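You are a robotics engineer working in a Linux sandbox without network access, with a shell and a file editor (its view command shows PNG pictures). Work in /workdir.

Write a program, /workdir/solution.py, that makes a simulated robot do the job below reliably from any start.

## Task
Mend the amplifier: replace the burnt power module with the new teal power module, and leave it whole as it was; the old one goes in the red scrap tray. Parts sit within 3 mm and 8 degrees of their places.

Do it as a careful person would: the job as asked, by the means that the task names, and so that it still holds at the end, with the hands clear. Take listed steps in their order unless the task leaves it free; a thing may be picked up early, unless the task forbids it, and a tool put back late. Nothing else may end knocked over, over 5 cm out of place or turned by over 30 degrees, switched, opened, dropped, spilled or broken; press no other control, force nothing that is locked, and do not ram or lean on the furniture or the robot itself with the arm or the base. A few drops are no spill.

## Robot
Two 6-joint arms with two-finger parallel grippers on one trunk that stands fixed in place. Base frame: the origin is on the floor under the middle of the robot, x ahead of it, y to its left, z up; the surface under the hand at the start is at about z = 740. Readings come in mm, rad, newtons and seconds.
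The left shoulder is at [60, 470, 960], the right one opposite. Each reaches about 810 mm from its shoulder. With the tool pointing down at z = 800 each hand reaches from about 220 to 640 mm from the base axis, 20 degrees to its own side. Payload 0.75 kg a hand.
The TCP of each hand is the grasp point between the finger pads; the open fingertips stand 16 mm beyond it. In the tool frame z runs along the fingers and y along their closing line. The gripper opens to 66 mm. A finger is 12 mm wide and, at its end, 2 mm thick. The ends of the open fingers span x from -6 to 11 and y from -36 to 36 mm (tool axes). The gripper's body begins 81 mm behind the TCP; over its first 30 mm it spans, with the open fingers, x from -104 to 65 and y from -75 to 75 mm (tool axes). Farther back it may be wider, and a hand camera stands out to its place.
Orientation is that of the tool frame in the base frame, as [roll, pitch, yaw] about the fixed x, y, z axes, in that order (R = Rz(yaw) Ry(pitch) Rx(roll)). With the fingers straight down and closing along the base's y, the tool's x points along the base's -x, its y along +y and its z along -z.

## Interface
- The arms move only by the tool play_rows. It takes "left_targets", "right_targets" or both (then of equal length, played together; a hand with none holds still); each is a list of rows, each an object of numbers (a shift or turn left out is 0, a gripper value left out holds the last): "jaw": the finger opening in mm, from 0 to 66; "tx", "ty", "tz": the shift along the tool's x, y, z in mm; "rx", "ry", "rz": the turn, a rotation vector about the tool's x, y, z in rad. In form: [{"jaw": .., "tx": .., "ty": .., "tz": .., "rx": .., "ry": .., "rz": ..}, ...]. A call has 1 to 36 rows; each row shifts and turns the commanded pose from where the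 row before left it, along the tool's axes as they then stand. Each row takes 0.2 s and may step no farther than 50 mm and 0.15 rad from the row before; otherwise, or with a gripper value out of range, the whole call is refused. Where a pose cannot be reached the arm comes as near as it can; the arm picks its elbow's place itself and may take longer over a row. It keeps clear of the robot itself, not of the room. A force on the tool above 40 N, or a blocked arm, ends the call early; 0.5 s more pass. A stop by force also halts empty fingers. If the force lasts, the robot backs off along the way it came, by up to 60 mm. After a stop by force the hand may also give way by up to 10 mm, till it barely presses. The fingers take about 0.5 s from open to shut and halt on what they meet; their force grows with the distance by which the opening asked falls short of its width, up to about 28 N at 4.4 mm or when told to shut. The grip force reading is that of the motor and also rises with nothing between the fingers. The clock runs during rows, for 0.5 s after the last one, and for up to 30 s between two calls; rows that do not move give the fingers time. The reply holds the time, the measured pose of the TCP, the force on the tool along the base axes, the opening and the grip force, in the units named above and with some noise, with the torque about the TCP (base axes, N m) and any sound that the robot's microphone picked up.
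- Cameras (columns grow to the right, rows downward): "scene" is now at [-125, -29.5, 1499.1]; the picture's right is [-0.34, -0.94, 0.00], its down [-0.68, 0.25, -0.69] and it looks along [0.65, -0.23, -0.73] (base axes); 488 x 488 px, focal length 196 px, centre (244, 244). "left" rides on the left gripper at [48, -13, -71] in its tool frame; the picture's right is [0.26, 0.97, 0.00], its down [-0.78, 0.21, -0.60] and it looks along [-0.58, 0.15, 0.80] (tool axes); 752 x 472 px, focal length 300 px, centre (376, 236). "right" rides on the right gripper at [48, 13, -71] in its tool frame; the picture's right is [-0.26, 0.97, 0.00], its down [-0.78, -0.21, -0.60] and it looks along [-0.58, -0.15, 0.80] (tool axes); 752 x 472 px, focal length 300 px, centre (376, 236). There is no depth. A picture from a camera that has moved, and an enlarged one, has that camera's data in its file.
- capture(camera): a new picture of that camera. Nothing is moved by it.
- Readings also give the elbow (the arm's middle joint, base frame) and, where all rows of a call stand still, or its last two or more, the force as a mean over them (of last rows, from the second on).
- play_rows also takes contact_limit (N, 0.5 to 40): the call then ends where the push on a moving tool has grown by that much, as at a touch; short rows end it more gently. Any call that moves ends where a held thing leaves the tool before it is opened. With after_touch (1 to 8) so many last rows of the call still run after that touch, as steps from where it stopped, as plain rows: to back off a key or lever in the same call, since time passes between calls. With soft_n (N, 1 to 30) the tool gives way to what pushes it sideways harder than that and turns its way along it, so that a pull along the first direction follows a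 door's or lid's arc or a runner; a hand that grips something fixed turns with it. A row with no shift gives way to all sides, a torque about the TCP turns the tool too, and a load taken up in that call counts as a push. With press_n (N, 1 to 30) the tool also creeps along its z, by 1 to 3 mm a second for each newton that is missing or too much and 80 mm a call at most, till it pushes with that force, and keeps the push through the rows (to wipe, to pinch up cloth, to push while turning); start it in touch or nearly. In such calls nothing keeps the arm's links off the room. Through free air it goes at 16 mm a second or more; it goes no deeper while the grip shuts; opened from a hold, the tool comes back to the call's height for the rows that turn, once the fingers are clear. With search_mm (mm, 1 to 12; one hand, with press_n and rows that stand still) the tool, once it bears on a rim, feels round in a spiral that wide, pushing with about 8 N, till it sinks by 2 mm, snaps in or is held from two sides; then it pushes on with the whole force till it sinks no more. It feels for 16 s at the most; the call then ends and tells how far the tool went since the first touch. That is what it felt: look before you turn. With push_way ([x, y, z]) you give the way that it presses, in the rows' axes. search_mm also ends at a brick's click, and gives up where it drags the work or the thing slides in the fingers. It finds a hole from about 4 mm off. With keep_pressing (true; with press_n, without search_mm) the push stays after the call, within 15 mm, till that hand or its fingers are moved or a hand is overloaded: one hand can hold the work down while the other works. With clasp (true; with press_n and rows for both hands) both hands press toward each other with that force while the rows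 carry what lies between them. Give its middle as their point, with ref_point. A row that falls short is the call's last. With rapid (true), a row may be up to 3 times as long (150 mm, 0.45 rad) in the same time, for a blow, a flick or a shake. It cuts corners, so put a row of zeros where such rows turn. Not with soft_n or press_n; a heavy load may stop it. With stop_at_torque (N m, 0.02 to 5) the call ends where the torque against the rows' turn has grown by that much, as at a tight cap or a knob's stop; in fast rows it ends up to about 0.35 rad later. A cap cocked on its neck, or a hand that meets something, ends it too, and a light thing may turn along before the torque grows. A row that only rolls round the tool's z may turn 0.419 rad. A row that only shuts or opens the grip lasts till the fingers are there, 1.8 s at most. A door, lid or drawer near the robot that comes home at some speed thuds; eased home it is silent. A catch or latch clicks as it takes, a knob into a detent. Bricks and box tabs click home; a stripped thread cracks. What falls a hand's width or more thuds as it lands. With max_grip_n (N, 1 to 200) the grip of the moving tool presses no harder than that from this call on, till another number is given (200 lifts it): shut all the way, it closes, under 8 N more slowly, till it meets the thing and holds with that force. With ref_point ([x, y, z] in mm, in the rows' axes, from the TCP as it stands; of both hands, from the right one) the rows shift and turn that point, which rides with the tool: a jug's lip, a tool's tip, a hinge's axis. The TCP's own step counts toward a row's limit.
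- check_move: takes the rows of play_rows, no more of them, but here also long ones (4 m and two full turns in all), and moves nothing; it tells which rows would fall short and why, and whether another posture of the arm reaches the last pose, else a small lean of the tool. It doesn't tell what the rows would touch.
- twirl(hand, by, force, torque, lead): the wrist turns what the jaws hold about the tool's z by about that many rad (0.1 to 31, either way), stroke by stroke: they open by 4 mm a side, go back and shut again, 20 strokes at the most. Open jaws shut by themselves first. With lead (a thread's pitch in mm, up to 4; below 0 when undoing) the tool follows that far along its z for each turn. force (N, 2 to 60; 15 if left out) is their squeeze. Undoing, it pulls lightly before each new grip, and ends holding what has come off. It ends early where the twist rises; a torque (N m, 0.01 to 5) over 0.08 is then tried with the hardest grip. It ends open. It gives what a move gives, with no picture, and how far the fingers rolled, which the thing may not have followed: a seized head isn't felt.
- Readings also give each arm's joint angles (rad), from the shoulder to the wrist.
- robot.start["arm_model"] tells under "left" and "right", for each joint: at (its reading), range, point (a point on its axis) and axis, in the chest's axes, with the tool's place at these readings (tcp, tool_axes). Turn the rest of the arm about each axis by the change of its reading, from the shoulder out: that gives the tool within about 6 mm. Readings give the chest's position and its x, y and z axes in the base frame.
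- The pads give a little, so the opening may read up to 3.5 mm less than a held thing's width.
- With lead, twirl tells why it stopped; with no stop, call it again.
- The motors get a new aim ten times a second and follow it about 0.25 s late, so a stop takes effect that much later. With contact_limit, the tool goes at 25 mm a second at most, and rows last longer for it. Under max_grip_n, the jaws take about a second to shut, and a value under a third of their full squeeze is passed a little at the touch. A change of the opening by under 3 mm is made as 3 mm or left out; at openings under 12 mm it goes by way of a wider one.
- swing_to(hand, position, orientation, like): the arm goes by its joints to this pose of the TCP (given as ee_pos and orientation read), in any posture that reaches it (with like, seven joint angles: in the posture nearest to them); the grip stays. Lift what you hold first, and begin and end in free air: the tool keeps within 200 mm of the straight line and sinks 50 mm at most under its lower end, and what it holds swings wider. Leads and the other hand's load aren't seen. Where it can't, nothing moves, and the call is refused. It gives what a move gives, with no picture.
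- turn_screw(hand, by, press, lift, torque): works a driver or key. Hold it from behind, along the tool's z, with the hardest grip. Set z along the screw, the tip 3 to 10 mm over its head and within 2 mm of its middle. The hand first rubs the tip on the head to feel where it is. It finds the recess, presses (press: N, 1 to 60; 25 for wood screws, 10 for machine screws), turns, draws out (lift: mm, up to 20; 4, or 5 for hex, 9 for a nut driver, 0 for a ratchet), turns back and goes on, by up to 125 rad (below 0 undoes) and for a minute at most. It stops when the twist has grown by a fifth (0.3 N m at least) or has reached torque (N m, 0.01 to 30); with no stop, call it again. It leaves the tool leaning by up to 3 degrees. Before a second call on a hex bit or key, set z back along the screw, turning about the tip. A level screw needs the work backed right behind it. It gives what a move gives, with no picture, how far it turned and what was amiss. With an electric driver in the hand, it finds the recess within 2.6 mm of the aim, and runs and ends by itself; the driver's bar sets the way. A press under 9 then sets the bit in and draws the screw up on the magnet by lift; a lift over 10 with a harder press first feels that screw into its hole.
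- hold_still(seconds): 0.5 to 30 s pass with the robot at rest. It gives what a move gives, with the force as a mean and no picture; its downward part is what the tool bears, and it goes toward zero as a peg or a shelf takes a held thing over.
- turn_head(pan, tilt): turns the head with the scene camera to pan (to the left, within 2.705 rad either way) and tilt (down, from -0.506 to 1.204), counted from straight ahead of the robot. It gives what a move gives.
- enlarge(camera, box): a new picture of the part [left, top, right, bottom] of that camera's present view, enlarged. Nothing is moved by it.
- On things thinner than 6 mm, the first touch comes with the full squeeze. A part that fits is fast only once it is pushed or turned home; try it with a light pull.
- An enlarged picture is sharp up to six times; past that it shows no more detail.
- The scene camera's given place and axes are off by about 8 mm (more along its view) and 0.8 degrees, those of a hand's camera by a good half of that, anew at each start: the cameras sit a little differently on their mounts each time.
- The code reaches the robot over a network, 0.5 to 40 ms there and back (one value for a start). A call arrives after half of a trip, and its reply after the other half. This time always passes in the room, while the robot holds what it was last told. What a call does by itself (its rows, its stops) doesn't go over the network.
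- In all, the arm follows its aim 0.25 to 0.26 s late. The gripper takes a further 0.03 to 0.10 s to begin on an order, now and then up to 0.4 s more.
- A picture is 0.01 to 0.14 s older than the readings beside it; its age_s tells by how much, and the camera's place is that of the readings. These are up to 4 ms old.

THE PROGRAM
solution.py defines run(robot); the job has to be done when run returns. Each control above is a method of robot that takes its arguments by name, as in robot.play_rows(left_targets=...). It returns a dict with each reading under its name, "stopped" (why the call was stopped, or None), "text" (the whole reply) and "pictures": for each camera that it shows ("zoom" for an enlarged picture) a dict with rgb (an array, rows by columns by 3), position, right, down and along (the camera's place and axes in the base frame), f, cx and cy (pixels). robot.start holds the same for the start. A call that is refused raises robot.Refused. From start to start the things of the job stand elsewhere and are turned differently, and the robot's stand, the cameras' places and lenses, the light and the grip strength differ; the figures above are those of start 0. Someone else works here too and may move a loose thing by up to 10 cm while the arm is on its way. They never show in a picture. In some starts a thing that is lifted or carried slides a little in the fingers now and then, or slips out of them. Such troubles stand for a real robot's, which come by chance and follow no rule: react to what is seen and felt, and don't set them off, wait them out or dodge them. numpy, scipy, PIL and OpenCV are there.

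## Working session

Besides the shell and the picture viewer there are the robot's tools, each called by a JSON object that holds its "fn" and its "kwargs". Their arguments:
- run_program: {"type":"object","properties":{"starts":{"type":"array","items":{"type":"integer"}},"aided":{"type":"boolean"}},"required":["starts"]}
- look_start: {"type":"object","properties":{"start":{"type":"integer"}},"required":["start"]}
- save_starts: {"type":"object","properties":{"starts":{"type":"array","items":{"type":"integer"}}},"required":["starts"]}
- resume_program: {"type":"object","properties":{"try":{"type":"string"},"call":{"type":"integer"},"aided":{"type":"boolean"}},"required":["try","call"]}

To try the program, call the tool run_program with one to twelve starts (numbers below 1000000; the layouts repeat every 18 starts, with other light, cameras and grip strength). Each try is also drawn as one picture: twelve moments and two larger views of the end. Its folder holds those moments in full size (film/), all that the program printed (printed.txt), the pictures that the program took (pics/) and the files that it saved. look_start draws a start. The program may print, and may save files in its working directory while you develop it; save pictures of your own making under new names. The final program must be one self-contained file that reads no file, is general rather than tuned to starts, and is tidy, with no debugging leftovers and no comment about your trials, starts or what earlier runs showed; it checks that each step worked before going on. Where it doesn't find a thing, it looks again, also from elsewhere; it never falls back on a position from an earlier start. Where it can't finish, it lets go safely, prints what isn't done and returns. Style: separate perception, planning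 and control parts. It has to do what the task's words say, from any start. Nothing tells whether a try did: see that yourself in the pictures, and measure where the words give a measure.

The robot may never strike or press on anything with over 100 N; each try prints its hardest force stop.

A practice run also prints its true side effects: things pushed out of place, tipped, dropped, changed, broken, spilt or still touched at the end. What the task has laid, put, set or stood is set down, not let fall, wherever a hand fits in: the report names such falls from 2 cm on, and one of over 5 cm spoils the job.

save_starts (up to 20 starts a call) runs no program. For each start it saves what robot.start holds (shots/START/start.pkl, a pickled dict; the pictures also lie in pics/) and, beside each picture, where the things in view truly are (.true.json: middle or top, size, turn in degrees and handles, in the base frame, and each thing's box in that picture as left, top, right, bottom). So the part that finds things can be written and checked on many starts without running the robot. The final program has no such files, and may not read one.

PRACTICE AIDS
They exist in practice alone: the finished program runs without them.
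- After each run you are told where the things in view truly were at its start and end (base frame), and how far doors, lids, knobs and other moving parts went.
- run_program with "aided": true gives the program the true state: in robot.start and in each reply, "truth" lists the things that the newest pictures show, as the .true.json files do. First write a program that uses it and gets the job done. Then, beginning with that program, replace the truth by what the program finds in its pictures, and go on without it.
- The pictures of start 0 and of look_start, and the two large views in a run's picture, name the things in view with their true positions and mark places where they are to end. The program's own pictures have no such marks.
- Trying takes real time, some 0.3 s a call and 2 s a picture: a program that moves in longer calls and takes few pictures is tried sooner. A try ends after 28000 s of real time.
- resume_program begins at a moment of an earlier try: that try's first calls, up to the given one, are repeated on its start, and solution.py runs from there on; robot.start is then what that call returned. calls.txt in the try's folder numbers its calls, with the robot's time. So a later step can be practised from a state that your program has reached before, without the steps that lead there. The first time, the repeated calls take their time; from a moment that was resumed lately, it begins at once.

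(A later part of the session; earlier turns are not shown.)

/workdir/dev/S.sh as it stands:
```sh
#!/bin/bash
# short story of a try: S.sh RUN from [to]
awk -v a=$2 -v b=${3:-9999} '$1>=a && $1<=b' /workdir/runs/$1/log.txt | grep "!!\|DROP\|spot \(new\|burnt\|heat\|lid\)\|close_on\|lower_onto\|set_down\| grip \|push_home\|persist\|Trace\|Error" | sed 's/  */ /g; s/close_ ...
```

{"fn": "run_program", "kwargs": {"starts": [118,119,122,123,124,125,127,128], "aided": true}}

```text
start 118: the program ran to its end; ended at 205 s after 151 calls; force stops 0; side effects: none; picture: runs/036_start118/film.png
truly, at the start (base frame, mm): teal power module middle [529.0, -176.0, 750.0], turned -93.0 degrees; amplifier lid middle [455.0, -30.0, 810.0], turned -90.0 degrees; red scrap tray top [525.0, -300.0, 744.0], turned -90.0 degrees; amplifier middle [449.0, -30.0, 770.0], turned -90.0 degrees; module carrier middle [385.0, -245.0, 746.0], turned -90.0 degrees; red scrap tray middle [525.0, -300.0, 753.0], turned -90.0 degrees
truly, at the end (base frame, mm): teal power module middle [529.0, -176.0, 750.0], turned -93.0 degrees; heat sink middle [455.0, -59.0, 782.0], turned -90.0 degrees; amplifier lid middle [381.0, -484.0, 756.0], turned -90.0 degrees; red scrap tray top [525.0, -300.0, 744.0], turned -90.0 degrees; module carrier middle [385.0, -245.0, 746.0], turned -90.0 degrees; red scrap tray middle [525.0, -300.0, 753.0], turned -90.0 degrees; amplifier middle [449.0, -31.0, 770.0], turned -90.0 degrees
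take off the heat sink: dropped
The amplifier is mended.

start 119: the program ran to its end; ended at 249 s after 183 calls; force stops 0; side effects: none; picture: runs/036_start119/film.png
truly, at the start (base frame, mm): teal power module middle [281.0, -169.0, 750.0], turned 140.0 degrees; amplifier lid middle [355.0, -30.0, 810.0], turned -90.0 degrees; red scrap tray top [425.0, -300.0, 744.0], turned -90.0 degrees; amplifier middle [349.0, -30.0, 770.0], turned -90.0 degrees; red scrap tray middle [425.0, -300.0, 753.0], turned -90.0 degrees; module carrier middle [285.0, -245.0, 746.0], turned -90.0 degrees; leaflet middle [674.0, -9.0, 873.0], turned -93.0 degrees
truly, at the end (base frame, mm): teal power module middle [281.0, -169.0, 750.0], turned 140.0 degrees; heat sink middle [355.0, -58.0, 782.0], turned -90.0 degrees; amplifier lid middle [438.0, -475.0, 756.0], turned -180.0 degrees; red scrap tray top [425.0, -300.0, 744.0], turned -90.0 degrees; red scrap tray middle [425.0, -300.0, 753.0], turned -90.0 degrees; module carrier middle [285.0, -245.0, 746.0], turned -90.0 degrees; amplifier middle [349.0, -30.0, 770.0], turned -90.0 degrees
take off the heat sink: dropped
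refit the heat sink: stopped in row 6 (right hand): the held thing left the tool; the commanded pose is now the measured one
The amplifier is mended.

start 122: the program ran to its end; ended at 301 s after 243 calls; force stops 0; side effects: none; picture: runs/036_start122/film.png
truly, at the start (base frame, mm): teal power module middle [296.0, -160.0, 750.0], turned -111.0 degrees; amplifier lid middle [405.0, -30.0, 810.0], turned -90.0 degrees; red scrap tray top [475.0, -300.0, 744.0], turned -90.0 degrees; amplifier middle [399.0, -30.0, 770.0], turned -90.0 degrees; module carrier middle [335.0, -245.0, 746.0], turned -90.0 degrees; red scrap tray middle [475.0, -300.0, 753.0], turned -90.0 degrees; leaflet middle [647.0, 88.0, 873.0], turned -77.0 degrees
truly, at the end (base frame, mm): teal power module middle [296.0, -160.0, 750.0], turned -111.0 degrees; heat sink middle [461.0, -441.0, 750.0], turned -1.0 degrees; amplifier lid middle [319.0, -469.0, 756.0], turned -91.0 degrees; burnt power module middle [405.0, -58.0, 762.0], turned -90.0 degrees; red scrap tray top [475.0, -300.0, 744.0], turned -90.0 degrees; red scrap tray middle [475.0, -300.0, 753.0], turned -90.0 degrees; module carrier middle [335.0, -245.0, 746.0], turned -90.0 degrees; amplifier middle [399.0, -30.0, 770.0], turned -90.0 degrees
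take off the heat sink: dropped
refit the heat sink: there is no free way for the hand
draw the hands back: there is no free way for the hand
Not done: refit the heat sink

start 123: the program ran to its end; ended at 216 s after 155 calls; force stops 0; side effects: none; picture: runs/036_start123/film.png
truly, at the start (base frame, mm): teal power module middle [414.0, -169.0, 750.0], turned 96.0 degrees; amplifier lid middle [455.0, -30.0, 810.0], turned -90.0 degrees; red scrap tray top [525.0, -300.0, 744.0], turned -90.0 degrees; module carrier middle [385.0, -245.0, 746.0], turned -90.0 degrees; red scrap tray middle [525.0, -300.0, 753.0], turned -90.0 degrees; amplifier middle [449.0, -30.0, 770.0], turned -90.0 degrees; leaflet middle [664.0, 14.0, 873.0], turned -82.0 degrees
truly, at the end (base frame, mm): teal power module middle [414.0, -169.0, 750.0], turned 96.0 degrees; heat sink middle [454.0, -59.0, 782.0], turned -90.0 degrees; amplifier lid middle [488.0, -502.0, 756.0], turned 180.0 degrees; red scrap tray top [525.0, -300.0, 744.0], turned -90.0 degrees; module carrier middle [385.0, -245.0, 746.0], turned -90.0 degrees; red scrap tray middle [525.0, -300.0, 753.0], turned -90.0 degrees; amplifier middle [448.0, -31.0, 770.0], turned -90.0 degrees
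take off the heat sink: dropped
take off the heat sink: a pose is out of the arm's reach
The amplifier is mended.

start 124: the program ran to its end; ended at 241 s after 187 calls; force stops 0; side effects: none; picture: runs/036_start124/film.png
truly, at the start (base frame, mm): teal power module middle [456.0, -140.0, 750.0], turned -131.0 degrees; amplifier lid middle [355.0, -30.0, 810.0], turned -90.0 degrees; red scrap tray top [425.0, -300.0, 744.0], turned -90.0 degrees; amplifier middle [349.0, -30.0, 770.0], turned -90.0 degrees; red scrap tray middle [425.0, -300.0, 753.0], turned -90.0 degrees; module carrier middle [285.0, -245.0, 746.0], turned -90.0 degrees; leaflet middle [665.0, -119.0, 873.0], turned -102.0 degrees
truly, at the end (base frame, mm): teal power module middle [456.0, -140.0, 750.0], turned -131.0 degrees; heat sink middle [355.0, -59.0, 782.0], turned -90.0 degrees; amplifier lid middle [442.0, -497.0, 756.0], turned -179.0 degrees; red scrap tray top [425.0, -300.0, 744.0], turned -90.0 degrees; red scrap tray middle [425.0, -300.0, 753.0], turned -90.0 degrees; module carrier middle [285.0, -245.0, 746.0], turned -90.0 degrees; amplifier middle [349.0, -31.0, 770.0], turned -90.0 degrees
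take off the heat sink: dropped
refit the heat sink: stopped in row 5 (right hand): the held thing left the tool; the commanded pose is now the measured one
refit the heat sink: stopped in row 8 (right hand): the held thing left the tool; the commanded pose is now the measured one
The amplifier is mended.

start 125: the program ran to its end; ended at 1703 s after 497 calls; force stops 0; side effects: none; picture: runs/036_start125/film.png
truly, at the start (base frame, mm): teal power module middle [328.0, -133.0, 750.0], turned 131.0 degrees; amplifier lid middle [455.0, -30.0, 810.0], turned -90.0 degrees; red scrap tray top [494.0, -211.0, 744.0], turned 170.0 degrees; module carrier middle [385.0, -245.0, 746.0], turned -90.0 degrees; red scrap tray middle [494.0, -211.0, 753.0], turned 170.0 degrees; amplifier middle [449.0, -30.0, 770.0], turned -90.0 degrees
truly, at the end (base frame, mm): teal power module middle [328.0, -133.0, 750.0], turned 131.0 degrees; heat sink middle [456.0, -58.0, 782.0], turned -90.0 degrees; amplifier lid middle [439.0, -423.0, 756.0], turned -92.0 degrees; red scrap tray top [494.0, -212.0, 744.0], turned 171.0 degrees; module carrier middle [385.0, -245.0, 746.0], turned -90.0 degrees; red scrap tray middle [494.0, -212.0, 753.0], turned 171.0 degrees; amplifier middle [450.0, -30.0, 770.0], turned -90.0 degrees
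take off the heat sink: dropped
take off the heat sink: the heat sink is no longer seen where it was
take off the heat sink: the heat sink is not found
The amplifier is mended.

start 127: the program ran to its end; ended at 3169 s after 686 calls; force stops 0; side effects: none; picture: runs/036_start127/film.png
truly, at the start (base frame, mm): teal power module middle [530.0, -176.0, 750.0], turned 20.0 degrees; amplifier lid middle [455.0, -30.0, 810.0], turned -90.0 degrees; red scrap tray top [525.0, -300.0, 744.0], turned -90.0 degrees; amplifier middle [449.0, -30.0, 770.0], turned -90.0 degrees; red scrap tray middle [525.0, -300.0, 753.0], turned -90.0 degrees; module carrier middle [385.0, -245.0, 746.0], turned -90.0 degrees; leaflet middle [742.0, -54.0, 873.0], turned -93.0 degrees
truly, at the end (base frame, mm): teal power module middle [530.0, -176.0, 750.0], turned 20.0 degrees; heat sink middle [396.0, -186.0, 750.0], turned 2.0 degrees; amplifier lid middle [368.0, -470.0, 756.0], turned -90.0 degrees; burnt power module middle [456.0, -58.0, 762.0], turned -90.0 degrees; red scrap tray top [525.0, -300.0, 744.0], turned -90.0 degrees; module carrier middle [385.0, -245.0, 746.0], turned -90.0 degrees; red scrap tray middle [525.0, -300.0, 753.0], turned -90.0 degrees; amplifier middle [450.0, -30.0, 770.0], turned -90.0 degrees
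take off the heat sink: dropped
take off the heat sink: the heat sink is not found
take off the heat sink: it found no way there; nothing moved
take off the heat sink: the heat sink is no longer seen where it was
take off the heat sink: the heat sink is hemmed in
Not done: take off the heat sink; refit the heat sink

start 128: the program ran to its end; ended at 201 s after 164 calls; force stops 0; side effects: none; picture: runs/036_start128/film.png
truly, at the start (base frame, mm): teal power module middle [420.0, -188.0, 750.0], turned -107.0 degrees; amplifier lid middle [405.0, -30.0, 810.0], turned -90.0 degrees; red scrap tray top [475.0, -300.0, 744.0], turned -90.0 degrees; amplifier middle [399.0, -30.0, 770.0], turned -90.0 degrees; module carrier middle [335.0, -245.0, 746.0], turned -90.0 degrees; red scrap tray middle [475.0, -300.0, 753.0], turned -90.0 degrees; leaflet middle [655.0, -100.0, 873.0], turned -91.0 degrees
truly, at the end (base frame, mm): teal power module middle [420.0, -188.0, 750.0], turned -107.0 degrees; heat sink middle [405.0, -58.0, 782.0], turned -90.0 degrees; amplifier lid middle [433.0, -477.0, 756.0], turned -179.0 degrees; red scrap tray top [475.0, -300.0, 744.0], turned -90.0 degrees; module carrier middle [335.0, -245.0, 746.0], turned -90.0 degrees; red scrap tray middle [475.0, -300.0, 753.0], turned -90.0 degrees; amplifier middle [399.0, -30.0, 770.0], turned -90.0 degrees
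take off the heat sink: dropped
The amplifier is mended.
```

```bash
cd /workdir; dev/S.sh 036_start122 68 200 | cut -c1-125 | head -40; grep -n "no free way" runs/036_start122/log.txt | head -2; echo; grep -B6 "out of the arm" runs/036_start123/log.txt | cut -c1-150
```

```text
 68 grip 0.0 0.3 0.3 0.3 -0.2 -0.0 load [396.0 -48.0 819.6 y1.1 t0.1] true(405 -59 829 y0 t0)
 73 DROP [405.6 -43.0 857.4 y1.0 t5.9]
 73 !! park Trouble('dropped')
 80 spot heat sink [428.0 -43.0 770.5 y1.4 t89.8] (0.98, 276) 14 true(447 -55 770 y1 t90)
 82 spot heat sink [428.4 -43.0 769.9 y1.2 t89.6] (0.99, 275) 12 true(447 -55 770 y1 t90)
 84 spot heat sink T[427.9 -43.2 770.9 y1.7 t89.9] (1.0, 54) 10 true(447 -55 770 y1 t90)
 84 spot heat sink AGREED [428.4 -43.0 769.9 y1.2 t89.6] 6
 84 heat sink grasp[-19.4 0.0 14.4 y0.0 t105.0] w46 o60 False
 87 spot heat sink T[428.3 -43.4 770.3 y1.6 t89.8] (0.99, 241) 1 true(447 -55 770 y1 t90)
 93 spot heat sink [428.0 -43.5 770.3 y1.9 t86.8] (0.94, 229) 1 true(446 -55 771 y1 t87)
 102 grip 1.5 0.1 -1.3 0.3 -0.7 -0.4 load [424.3 -47.2 837.5 y1.4 t86.1] true(443 -59 838 y1 t86)
 105 grip 1.6 0.1 -1.3 0.3 -0.7 -0.4 load [572.6 -515.3 787.2 y89.7 t90.1] true(571 -520 785 y89 t90)
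 105 lower_onto [570.0 -516.0 760.0 y90.0 t90.0]
 115 spot heat sink T[570.3 -515.5 761.6 y90.3 t89.7] (0.95, 239) 1 true(568 -520 760 y89 t90)
 115 persist refit the heat sink
 119 spot heat sink T[570.1 -515.6 761.9 y90.2 t89.6] (0.93, 256) 1 true(568 -520 760 y89 t90)
 119 heat sink grasp[-14.4 0.0 22.3 y0.0 t45.0] w46 o60 False
 122 spot heat sink [569.3 -516.7 759.7 y90.5 t89.9] (0.76, 405) 1 true(568 -520 760 y89 t90)
 127 spot heat sink [569.8 -516.8 759.9 y89.1 t89.5] (0.89, 338) 1 true(568 -521 760 y89 t90)
 132 grip 1.8 0.2 -0.2 0.4 0.3 1.4 load [568.3 -517.4 840.8 y89.8 t90.0] true(567 -522 841 y89 t90)
 135 grip 1.0 0.2 0.2 0.0 0.3 0.5 load [459.8 -431.4 765.1 y90.0 t0.5] true(459 -443 773 y89 t0)
 135 lower_onto [460.0 -430.0 740.0 y90.0 t0.0]
 144 !! observe Trouble('there is no free way for the hand')
 147 !! observe Trouble('there is no free way for the hand')
 150 !! observe Trouble('there is no free way for the hand')
 153 !! observe Trouble('there is no free way for the hand')
 156 !! observe Trouble('there is no free way for the hand')
 159 !! observe Trouble('there is no free way for the hand')
 162 !! observe Trouble('there is no free way for the hand')
 165 !! observe Trouble('there is no free way for the hand')
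 168 !! observe Trouble('there is no free way for the hand')
 171 !! observe Trouble('there is no free way for the hand')
 174 !! observe Trouble('there is no free way for the hand')
 174 persist draw the hands back
 177 !! withdraw Trouble('there is no free way for the hand')
 183 !! withdraw Trouble('there is no free way for the hand')
 189 !! withdraw Trouble('there is no free way for the hand')
 195 !! withdraw Trouble('there is no free way for the hand')
182: 144     !! observe Trouble('there is no free way for the hand')
190: 147     !! observe Trouble('there is no free way for the hand')

  64    DROP [454.9 -53.6 853.7 y4.5 t6.3]
  64    !! park Trouble('dropped')
  64  recover
  64   end_brace
  64   back_off
  65    r jaws [454.5 -49.1 878.8 y94.5 t6.1] miss  F [ 5  6 -3] w 54.1
  65    !! glide Trouble("a pose is out of the arm's reach")
```

```bash
cd /workdir; dev/S.sh 036_start125 70 140 | cut -c1-110 | head -24; dev/S.sh 036_start125 400 470 | cut -c1-110 | grep -v None | head; echo; dev/S.sh 036_start127 66 700 | grep -v "sink None\|AGREED None"| cut -c1-110 | head -30
```

```text
 72 spot heat sink [440.6 -129.5 775.7 y1.6 t6.7] (0.74, 208) 14 true(449 -150 793 y-1 t29)
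 74 spot heat sink [457.6 -117.8 763.5 y-63.5 t62.4] (0.82, 160) 16 true(449 -150 793 y-1 t29)
 76 spot heat sink [497.7 -130.7 737.0 y95.2 t33.2] (0.75, 188) 14 true(449 -150 793 y-1 t29)
 76 spot heat sink AGREED None 5
 80 spot heat sink [442.9 -128.0 776.4 y-0.8 t14.5] (0.71, 260) 14 true(449 -150 793 y-1 t29)
 82 spot heat sink [470.0 -24.7 759.5 y12.9 t53.1] (0.82, 65) 12 true(449 -150 793 y-1 t29)
 84 spot heat sink [475.7 -50.7 757.8 y8.2 t46.4] (0.77, 108) 14 true(449 -150 793 y-1 t29)
 84 spot heat sink AGREED None 5
 86 spot heat sink None (0.65, 319) 16 true(449 -150 793 y-1 t29)
 88 spot heat sink [407.3 -55.5 738.4 y1.8 t2.2] (0.72, 89) 8 true(449 -150 793 y-1 t29)
 90 spot heat sink [481.1 -148.3 767.5 y64.6 t33.4] (0.78, 143) 14 true(449 -150 793 y-1 t29)
 90 spot heat sink AGREED None 2
 92 spot heat sink None (0.63, 328) 12 true(449 -150 793 y-1 t29)
 94 spot heat sink None (0.59, 257) 14 true(449 -150 793 y-1 t29)
 96 spot heat sink None (0.62, 218) 8 true(449 -150 793 y-1 t29)
 96 spot heat sink AGREED None 0
 100 spot heat sink [442.3 -94.6 797.0 y2.6 t44.9] (0.74, 216) 12 true(449 -150 793 y-1 t29)
 102 spot heat sink [416.8 -44.0 763.4 y1.7 t32.7] (0.77, 57) 12 true(449 -150 793 y-1 t29)
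 104 spot heat sink [476.5 -137.5 742.3 y93.0 t33.7] (0.71, 237) 16 true(449 -150 793 y-1 t29)
 104 spot heat sink AGREED None 4
 106 spot heat sink [488.3 -61.8 778.9 y1.7 t71.4] (0.81, 83) 14 true(449 -150 793 y-1 t29)
 108 spot heat sink [467.8 -119.1 738.2 y-96.0 t37.2] (0.75, 182) 14 true(449 -150 793 y-1 t29)
 110 spot heat sink None (0.93, 55) 14 true(449 -150 793 y-1 t29)
 110 spot heat sink AGREED None 5
 411 spot heat sink [446.7 -135.9 769.0 y-4.5 t34.7] (0.74, 114) 14 true(449 -150 793 y-1 t29)
 413 !! observe Trouble('the heat sink is not found')
 422 spot heat sink [441.3 -131.0 785.7 y1.0 t29.8] (0.98, 276) 13 true(449 -150 793 y-1 t29)
 422 spot heat sink AGREED [441.3 -131.0 785.7 y1.0 t29.8] 3
 422 heat sink grasp[0.0 2.8 21.5 y90.0 t0.0] w40 o54 True
 425 spot heat sink [441.7 -129.8 785.5 y1.0 t29.3] (0.98, 255) 1 true(449 -150 793 y-1 t29)
 431 spot heat sink [441.7 -129.5 785.2 y1.0 t29.7] (0.95, 241) 1 true(449 -150 793 y-1 t29)
 434 grip -0.2 0.3 -0.1 0.3 0.5 0.3 load [442.4 -127.9 841.5 y1.5 t29.5] true(451 -148 850 y-1 t29)
 437 grip 0.1 0.5 -2.8 0.2 -0.1 -0.1 load [573.3 -369.5 763.7 y-0.6 t1.1] true(575 -386 773 y-2 t1)
 437 lower_onto [570.0 -370.0 740.0 y0.0 t0.0]

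 69 grip 0.0 -0.1 1.2 0.0 -0.2 0.2 load [464.8 -59.9 818.0 y0.5 t0.9] true(454 -60 828 y0 t1)
 74 DROP [468.4 -146.8 865.0 y-2.8 t5.3]
 74 !! park Trouble('dropped')
 83 spot heat sink [495.0 -64.6 755.6 y-2.9 t53.9] (0.78, 219) 10 true(396 -186 750 y-88 t180)
 85 spot heat sink [497.9 -70.2 760.8 y4.6 t27.5] (0.76, 83) 24 true(396 -186 750 y-88 t180)
 97 spot heat sink T[436.3 -71.3 776.2 y-20.5 t88.6] (0.72, 96) 22 true(396 -186 750 y-88 t180)
 103 spot heat sink [490.2 -57.9 753.8 y-2.2 t42.4] (0.74, 165) 22 true(396 -186 750 y-88 t180)
 109 spot heat sink [488.4 -46.8 745.4 y11.8 t88.0] (0.75, 128) 22 true(396 -186 750 y-88 t180)
 111 spot heat sink [485.9 -64.8 758.1 y-5.5 t43.3] (0.75, 176) 22 true(396 -186 750 y-88 t180)
 121 spot heat sink [483.5 -48.8 749.5 y19.8 t40.0] (1.0, 13) 26 true(396 -186 750 y-88 t180)
 123 spot heat sink [438.6 -59.4 764.1 y9.0 t35.6] (0.84, 66) 26 true(396 -186 750 y-88 t180)
 125 spot heat sink [438.0 -58.3 763.3 y0.8 t35.1] (1.0, 24) 26 true(396 -186 750 y-88 t180)
 129 spot heat sink [407.7 -221.5 788.0 y-12.4 t66.7] (0.86, 219) 20 true(396 -186 750 y-88 t180)
 143 spot heat sink [489.6 -51.4 751.2 y8.1 t74.6] (0.75, 141) 20 true(396 -186 750 y-88 t180)
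 145 spot heat sink [493.0 -55.1 750.4 y-2.1 t42.0] (0.8, 133) 22 true(396 -186 750 y-88 t180)
 149 spot heat sink T[435.0 -65.9 779.9 y-5.3 t81.7] (0.74, 231) 22 true(396 -186 750 y-88 t180)
 159 !! observe Trouble('the heat sink is not found')
 161 !! recover Refused('it found no way there; nothing moved')
 166 spot heat sink [489.4 -56.8 760.1 y1.2 t49.4] (0.81, 119) 22 true(396 -186 750 y-88 t180)
 168 spot heat sink [468.4 -81.0 786.9 y0.9 t18.2] (0.72, 65) 22 true(396 -186 750 y-88 t180)
 178 spot heat sink [442.0 -52.2 779.1 y5.4 t70.4] (0.76, 104) 22 true(396 -186 750 y-88 t180)
 180 spot heat sink [448.3 -90.9 785.8 y-19.3 t35.9] (0.79, 157) 22 true(396 -186 750 y-88 t180)
 184 spot heat sink [418.2 -72.9 770.0 y-4.4 t74.6] (0.77, 177) 22 true(396 -186 750 y-88 t180)
 186 spot heat sink [487.3 -53.9 756.6 y9.2 t42.9] (0.72, 194) 22 true(396 -186 750 y-88 t180)
 190 spot heat sink [488.5 -55.7 766.7 y-1.9 t50.8] (0.91, 17) 24 true(396 -186 750 y-88 t180)
 194 spot heat sink [486.7 -51.1 756.2 y3.0 t41.6] (0.73, 172) 24 true(396 -186 750 y-88 t180)
 206 spot heat sink [437.7 -59.5 764.6 y8.8 t33.1] (0.91, 32) 26 true(396 -186 750 y-88 t180)
 208 spot heat sink [438.5 -58.2 763.5 y0.3 t35.4] (0.86, 91) 26 true(396 -186 750 y-88 t180)
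 218 spot heat sink [442.8 -50.0 763.9 y3.5 t46.7] (0.93, 60) 22 true(396 -186 750 y-88 t180)
 222 spot heat sink [471.2 -73.5 773.4 y8.4 t28.8] (0.78, 28) 24 true(396 -186 750 y-88 t180)
```

```bash
cd /workdir; ls; wc -l src/*; ls runs | tail -20; cat build.py
```

```text
__pycache__
build.py
dev
mont.py
pics
runs
shots
solution.py
src
start0
tmp
   15 src/00_head.py
  104 src/10_geometry.py
  257 src/20_edges.py
  135 src/30_shapes.py
   89 src/35_things.py
  192 src/40_view.py
   92 src/45_cameras.py
   51 src/50_chain.py
   71 src/52_room.py
  171 src/54_plans.py
  153 src/60_arm.py
  185 src/70_hand.py
  315 src/80_job.py
 1830 total
035_start118
035_start119
035_start120
035_start121
035_start122
035_start123
035_start124
035_start125
035_start126
035_start127
035_start128
035_start129
036_start118
036_start119
036_start122
036_start123
036_start124
036_start125
036_start127
036_start128
import glob,sys,os
src=''.join(open(f).read().rstrip('\n')+'\n\n\n' for f in sorted(glob.glob('/workdir/src/*.py'))).rstrip('\n')+'\n'
if 'clean' not in sys.argv:
    if os.environ.get('EXTRA'): src+=open(os.environ['EXTRA']).read()
    src+=open('/workdir/dev/harness.py').read()
    if len(sys.argv)>2: src+=f'\nRESUME=("/workdir/runs/{sys.argv[1]}",{sys.argv[2]})\n'
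open('/workdir/solution.py','w').write(src)
```

```bash
cd /workdir; cat src/00_head.py src/10_geometry.py src/50_chain.py src/52_room.py src/54_plans.py
```

```text
"""Mends the amplifier: lid and heat sink off, burnt module into the scrap tray, new module in,
heat sink and lid back on. The right hand does the work; the left holds the case down."""
import collections
import contextlib
import dataclasses
import functools
import itertools

import cv2
import numpy as np
from scipy.optimize import least_squares
from scipy.spatial import ConvexHull
from scipy.spatial.transform import Rotation


# ---------------------------------------------------------------------------
# Geometry helpers (mm and rad; a pose is a 4 x 4 matrix)
# ---------------------------------------------------------------------------

EX, EY, EZ = np.eye(3)


def unit(v):
    v = np.asarray(v, float)
    return v / np.maximum(np.linalg.norm(v, axis=-1, keepdims=True), 1e-9)


def pose(shift=(0, 0, 0), turn=(0, 0, 0)):
    """The pose with this shift and this rotation vector."""
    out = np.eye(4)
    out[:3, :3] = cv2.Rodrigues(np.asarray(turn, float))[0]
    out[:3, 3] = shift
    return out


def flat(x, y, z, yaw=0.0):
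    return pose((x, y, z), (0, 0, yaw))


def inverse(t):
    out = np.eye(4)
    out[:3, :3] = t[:3, :3].T
    out[:3, 3] = -t[:3, :3].T @ t[:3, 3]
    return out


def carry(t, points):
    return np.asarray(points, float) @ t[:3, :3].T + t[:3, 3]


def turn_of(t):
    return Rotation.from_matrix(t[:3, :3]).as_rotvec()


def six(t):
    return np.r_[t[:3, 3], turn_of(t)]


def gap(goal, now):
    """Shift and turn from one pose to another, along the outer frame's axes."""
    return np.r_[goal[:3, 3] - now[:3, 3], turn_of(goal @ inverse(now))]


def yaw_of(t):
    return float(np.arctan2(t[1, 0] - t[0, 1], t[0, 0] + t[1, 1]))


def tilt_of(t):
    return float(np.arccos(np.clip(t[2, 2], -1, 1)))


def level(t):
    return flat(*t[:3, 3], yaw_of(t))


def twins(t):
    """The two poses that look alike for a thing that fits either way round."""
    return t, t @ flat(0, 0, 0, np.pi)


def twin_near(t, other):
    return min(twins(t), key=lambda twin: np.linalg.norm(turn_of(inverse(other) @ twin)))


def is_near(t, other, mm, degrees):
    change = six(inverse(other) @ twin_near(t, other))
    return np.linalg.norm(change[:3]) < mm and np.linalg.norm(change[3:]) < np.radians(degrees)


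def raised(t, by):
    return shifted(t, EZ * by)


def wrap(angle, period=2 * np.pi):
    return (angle + period / 2) % period - period / 2


def shifted(t, by):
    """The same pose, moved along the outer frame's axes."""
    out = t.copy()
    out[:3, 3] += by
    return out


def spread(shift_mm, turn_deg):
    """Six standard deviations of a pose."""
    return np.r_[np.broadcast_to(shift_mm, 3), np.radians(np.broadcast_to(turn_deg, 3))].astype(float)


def corners(low, high):
    return np.array(list(itertools.product(*zip(low, high))), float)


def between(start, end, count):
    """Evenly spaced poses on the straight way from one pose to another, the last one included."""
    turn = turn_of(inverse(start) @ end)
    return [shifted(start @ pose(turn=turn * k / count), (end - start)[:3, 3] * k / count) for k in range(1, count + 1)]


# ---------------------------------------------------------------------------
# Planning: the arm's kinematics
# ---------------------------------------------------------------------------

LEVER = np.array([1, 1, 1, 100, 100, 100.0])     # mm that a unit of each part of a gap counts as
DOWN = np.diag([-1.0, 1, -1, 1])


def pointing_down(position, yaw, lean=0):
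    """The tool's pose with the fingers down. At yaw 0 they close along y; they lean about that line (degrees)."""
    return flat(*position, np.radians(yaw)) @ DOWN @ pose(turn=(0, np.radians(lean), 0))


class Chain:
    """An arm's six moving joints."""

    def __init__(self, model, chest):
        self.moving = [k for k, axis in enumerate(model["axis"]) if np.any(axis)]
        self.at, self.range, axes, points = (
            np.array(model[key], float)[self.moving] for key in ("at", "range", "axis", "point"))
        self.axes, self.points = unit(axes), points + chest
        self.tool = pose(np.add(model["tcp"], chest), Rotation.from_matrix(np.transpose(model["tool_axes"])).as_rotvec())

    def forward(self, angles):
        """The tool's pose and its Jacobian."""
        link, axes, points = np.eye(4), [], []
        for axis, point, change in zip(self.axes, self.points, angles - self.at):
            axes.append(link[:3, :3] @ axis)
            points.append(carry(link, point))
            turn = pose(turn=axis * change)
            link = link @ shifted(turn, point - carry(turn, point))
        tool = link @ self.tool
        return tool, np.vstack([np.cross(axes, tool[:3, 3] - np.array(points)).T, np.transpose(axes)])

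    def solve(self, goal, angles):
        """Joint angles near the given ones that give this pose, or None."""
        for _ in range(40):
            tool, jacobian = self.forward(angles)
            miss = gap(goal, tool)
            if np.abs(miss * LEVER).max() < 0.005:
                return angles if np.all((angles > self.range[:, 0]) & (angles < self.range[:, 1])) else None
            step = np.linalg.lstsq(jacobian, miss, rcond=None)[0]
            angles = angles + step / max(1.0, np.abs(step).max() / 0.3)
        return None

    def ease(self, goal):
        """How freely the arm moves at this pose (mm/rad): little if it is stretched, folded or at a joint's end."""
        angles = self.solve(goal, self.at)
        if angles is None or np.abs(angles[:, None] - self.range).min() < 0.06:
            return 0.0
        return np.linalg.svd(self.forward(angles)[1] * LEVER[:, None], compute_uv=False).min()
# ---------------------------------------------------------------------------
# Planning: what stands where
# ---------------------------------------------------------------------------

FIXTURES = (((-500, -900, 0), (1200, 900, TABLE)),      # the table
            ((-500, -900, 0), (170, 900, 833)),         # the robot's platform
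            ((-500, -900, 0), (1200, -645, 1500)))      # the wall
GRIPPER = (((-30, -75, -111), (30, 75, -81)), ((-104, -26, -130), (65, 26, -81)),
           ((35, -32, -95), (65, 32, -60)), ((-45, -45, -220), (45, 45, -111)))
PARTS = (LID, SINK, OLD, NEW)


def wire(points, pitch):
    """Points along the edges of the convex body with these corners."""
    edges = {pair for face in ConvexHull(points).simplices for pair in itertools.combinations(sorted(face), 2)}
    out = np.vstack([np.linspace(points[a], points[b], int(np.linalg.norm(points[a] - points[b]) / pitch) + 2)
                     for a, b in edges])
    return out[np.unique(np.round(out / pitch * 2), axis=0, return_index=True)[1]]


@functools.lru_cache(maxsize=None)
def hand_points(opening):
    return np.vstack([wire(solid.points, 5) for solid in finger_solids(opening)] + [wire(corners(*box), 25) for box in GRIPPER])


def box_distance(points, low, high):
    out = np.maximum(low - points, points - high)
    return (np.linalg.norm(np.maximum(out, 0), axis=1) + np.minimum(out.max(1), 0)).min()


class Room:
    """The last known poses of the things."""

    def __init__(self):
        self.poses = {}
        self.fixtures = [(np.eye(4), box) for box in FIXTURES]

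    def add_backdrop(self, first, last):
        """A board that leans back from the line between these two points of the table."""
        along = last - first
        at = flat(*first, TABLE, np.arctan2(-along[0], along[1])) @ pose(turn=(0, np.radians(18), 0))
        self.fixtures.append((at, ((0, -10, 0), (100, np.linalg.norm(along) + 10, 290))))

    def is_home(self, part, mm=4, degrees=6):
        return part in self.poses and is_near(self.poses[part], part.seated(self.poses[CASE]), mm, degrees)

    def is_aside(self, part):
        outline = carry(self.poses[part], wire(part.corners, 10))
        return not self.is_in(part, CASE) and self.clearance(outline, part, fixtures=False) > 8

    def is_in(self, thing, vessel):
        x, y, z = (inverse(self.poses[vessel]) @ self.poses[thing])[:3, 3]
        return abs(x) < vessel.half[0] and abs(y) < vessel.half[1] and z < 15

    def update(self, thing, at):
        """Note a pose, as a level one if it is nearly so; what is fitted to the thing has moved with it."""
        at = level(at) if tilt_of(at) < 0.08 else at
        if thing is LID and self.is_home(LID) and abs(at[2, 3] - self.poses[LID][2, 3]) < 5:
            self.update(CASE, at @ inverse(LID.seated(np.eye(4))))
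        elif thing is CASE:
            self.poses.update({part: part.seated(at) for part in PARTS if self.is_home(part)})
        self.poses[thing] = at

    def clearance(self, points, but=None, fixtures=True):
        boxes = [(at, box) for thing, at in self.poses.items() if thing is not but for box in thing.boxes]
        return min(box_distance(carry(inverse(at), points), *box) for at, box in boxes + self.fixtures * fixtures)

    def skyline(self):
        return max([RIM] + [carry(at, thing.corners)[:, 2].max() for thing, at in self.poses.items()])


# ---------------------------------------------------------------------------
# Planning: routes, viewpoints, grasps and free places
# ---------------------------------------------------------------------------

HOVER = 35          # how far from a grasp the hand stops to look
EASY = 20           # the arm's ease that fine work needs
PAD = (2.8, 0, 9)   # the middle of the finger pads in the tool's frame


class Trouble(Exception):
    """A step did not work."""


@dataclasses.dataclass
class Grasp:
    tool: np.ndarray    # the tool's pose in the thing's frame
    width: float
    opening: float
    fits_case: bool     # whether the thing can be seated in this grasp
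    rest: np.ndarray    # the thing's pose over a floor when it is set down, as near upright as the hand can turn it


def heading(tool):
    """The tool's turn about the vertical, counted from the middle of the right wrist's range."""
    return wrap(yaw_of(tool @ DOWN) - np.pi / 4)


def cruising(room, points, tool):
    """The pose, raised if need be till the hand and its load are well above all things."""
    return raised(tool, max(0.0, room.skyline() + 22 - carry(tool, points)[:, 2].min()))


def plan_route(room, chain, points, here, goal):
    """Up, across and down; across in a lane nearer to the robot if need be. None if there is no free way.
    `points` outline the hand and its load."""
    move = gap(goal, here)
    if np.linalg.norm(move[:2]) < 12 and np.linalg.norm(move[3:]) < 0.2:
        return [goal]
    for extra, inward in sorted(itertools.product((0, 30, 60, 90), (0, 50, 100, 150, 200, 250)), key=sum):
        first, last = (raised(cruising(room, points, end), extra) for end in (here, goal))
        lane = max(first[0, 3], last[0, 3]) - inward
        enter, leave = (shifted(end, EX * min(0, lane - end[0, 3])) for end in (first, last))
        middle = min(twins(between(enter, leave, 2)[0]), key=lambda twin: abs(2 * heading(twin) - heading(first) - heading(last)))
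        stops = [here, first, enter, middle, leave, last, goal]
        steps = [first] + [step for start, end in zip(stops[1:5], stops[2:6]) for step in between(start, end, 5)]
        clear = [room.clearance(carry(step, points)) for step in steps]
        if (min(clear) > max(0, min(12, clear[0] - 1, clear[-1] - 1))
                and all(chain.solve(step, chain.at) is not None for step in steps)):
            return [end for start, end in zip(stops, stops[1:]) if not np.allclose(start, end)]
    return None


def is_workable(room, chain, points, tool, margin, but=None, ease=12):
    return (room.clearance(carry(tool, points), but) > margin
            and chain.ease(tool) > ease and chain.ease(raised(cruising(room, points, tool), 15)) > 10)


def plan_viewpoints(room, chain, points, at, back):
    """Tool poses from which the hand camera sees a place, `back` mm short of it."""
    for height, yaw in itertools.product((75, 130), (90, 45, 0, 135, -45)):
        tool = cruising(room, points, pointing_down(at[:3, 3] + EZ * height, yaw) @ pose((back, 0, 0)))
        if is_workable(room, chain, points, tool, 15):
            yield tool


def grasp_of(thing, hold, flip, lean, spare):
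    """With the hand flipped and leaning by these degrees. From a lean of 45 to the opposite one is a quarter turn."""
    pads = pointing_down(EZ * hold.height, hold.yaw + flip, lean)
    rest = hold.lie
    if abs(lean) == 45:
        rest = min(rest, pose(turn=pads[:3, 1] * np.radians(-2 * lean)) @ rest, key=lambda lie: round(tilt_of(lie)))
    points = carry(rest, thing.corners)
    return Grasp(inverse(hold.lie) @ pads @ pose(np.negative(PAD)), hold.width, hold.width + spare,
                 fits_case=hold is thing.holds[0] and abs(lean) <= 15,
                 rest=shifted(rest, -np.r_[points[:, :2].mean(0), points[:, 2].min()]))


@functools.lru_cache(maxsize=None)
def grasps_of(thing):
    """All grasps of a thing, each with a cost. What is to be fitted has to be turned upright if it has toppled."""
    costs = []
    for hold, flip, lean, spare in itertools.product(thing.holds, (0, 180), (0, 15, -15, 30, -30, 45, -45), (14, 8)):
        grasp = grasp_of(thing, hold, flip, lean, spare)
        cost = abs(lean) / 2 + 3 * (14 - spare) + 20 * (hold.width < 30) + (0 if thing.is_module else flip)
        costs.append((cost + 100 * tilt_of(grasp.rest) * (thing is not OLD), grasp))
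    return costs


def plan_seat(room, chain, thing, grasp):
    """The thing's pose in the case's frame if it can be seated in this grasp, else None.
    Lid and heat sink go back the way round they were."""
    case = room.poses[CASE]
    seats = twins(thing.seated(np.eye(4)))[:1 + thing.is_module] * grasp.fits_case
    for seat in sorted(seats, key=lambda seat: abs(heading(case @ seat @ grasp.tool))):
        if is_workable(room, chain, hand_points(grasp.opening), case @ seat @ grasp.tool, 1, thing, EASY):
            return seat
    return None


def can_take(room, chain, thing, at, grasp, margin=2.3, ease=EASY):
    ends = (at @ grasp.tool @ pose((0, 0, -back)) for back in (0, HOVER))
    return (tilt_of(at @ grasp.tool @ DOWN) < 0.9
            and all(is_workable(room, chain, hand_points(grasp.opening), end, margin, thing, ease) for end in ends))


def plan_grasp(room, chain, thing):
    """The best grasp of a thing where it lies; if possible, one in which it can be seated."""
    at = room.poses[thing]

    def cost(option):
        tool = at @ option[1].tool
        return option[0] + np.degrees(tilt_of(tool @ DOWN)) + abs(np.degrees(heading(tool))) / 10

    options = [grasp for _, grasp in sorted(grasps_of(thing), key=cost)]
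    direct = [grasp for grasp in options if plan_seat(room, chain, thing, grasp) is not None]
    for grasps, margin, ease in ((direct, 2.3, EASY), (direct, 2.3, 15), (options, 2.3, EASY), (options, 0.5, 12)):
        for grasp in grasps:
            if can_take(room, chain, thing, at, grasp, margin, ease):
                return grasp
    raise Trouble(f"the fingers cannot get at {thing.name}")


def plan_drag(room, chain, thing):
    """For a thing that is hemmed in: the shut fingertips on top of it, and a shift to where it can be taken."""
    at, outline = room.poses[thing], wire(thing.corners, 4)
    points = carry(at, thing.corners)
    top = points[points[:, 2] > points[:, 2].max() - 3].mean(0)
    for distance, angle in itertools.product((20, 35, 50), np.radians(range(0, 360, 30))):
        shift = distance * np.array([np.cos(angle), np.sin(angle), 0])
        if (all(room.clearance(carry(shifted(at, shift * k + 4 * EZ), outline), thing) > -2 for k in (0.5, 1))
                and any(can_take(room, chain, thing, shifted(at, shift), grasp, 1, 12) for _, grasp in grasps_of(thing))):
            for tool in (pointing_down(top + 16 * EZ, yaw) for yaw in (90, 45, 0, 135)):
                if all(is_workable(room, chain, hand_points(0), shifted(tool, shift * k), 1, thing) for k in (0, 1)):
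                    return tool, shift
    raise Trouble(f"{thing.name} is hemmed in")


def resting_on(floor, grasp):
    """The pose of a held thing on a place, the way round in which it is easier to set down."""
    return min((twin @ grasp.rest for twin in twins(floor)), key=lambda at: abs(heading(at @ grasp.tool)))


def plan_parking(room, chain, thing, grasp, grid, bare):
    """Poses for a held thing; first those from which the next grasp seats it, or turns it further upright."""
    places = [resting_on(floor, grasp) for floor in itertools.islice(free_places(room, chain, thing, grid, bare), 300)]
    if tilt_of(grasp.rest) < 1:
        sequels = [sequel for _, sequel in grasps_of(thing) if plan_seat(room, chain, thing, sequel) is not None]
    else:
        sequels = [sequel for _, sequel in grasps_of(thing) if tilt_of(sequel.rest) < tilt_of(grasp.rest) - 1]
    yield from (at for at in places if any(can_take(room, chain, thing, at, sequel, ease=EASY + 3) for sequel in sequels))
    yield from places


def free_places(room, chain, thing, grid, bare):
    """Places for a thing on bare mat, away from the amplifier; the roomiest first."""
    bare = cv2.distanceTransform(np.pad(bare, 1).astype(np.uint8), cv2.DIST_L2, 5)[1:-1, 1:-1] * CELL
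    reach = np.linalg.norm(grid[..., :2] - chain.points[1][:2], axis=-1)
    away = np.linalg.norm(grid[..., :2] - room.poses[CASE][:2, 3], axis=-1)
    options = []
    for yaw, half in ((0, thing.half), (-np.pi / 2, thing.half[::-1])):
        footprint = np.ones([2 * int(side / CELL) + 1 for side in half], np.uint8)
        spare = cv2.erode(bare.astype(np.float32), footprint, borderValue=0)
        merit = np.minimum(spare, 55) - np.abs(reach - 380) / 12 - away / 60
        allowed = (spare > 12) & (reach > 260) & (away > 150 + max(half))
        options += [(merit[i, j], flat(*grid[i, j], yaw))
                    for i, j in np.argwhere(allowed[::4, ::4]) * 4]
    options.sort(key=lambda option: -option[0])
    outline = wire(thing.corners, 10) + EZ * thing.height
    return (floor for _, floor in options if room.clearance(carry(floor, outline), fixtures=False) > 12)
```

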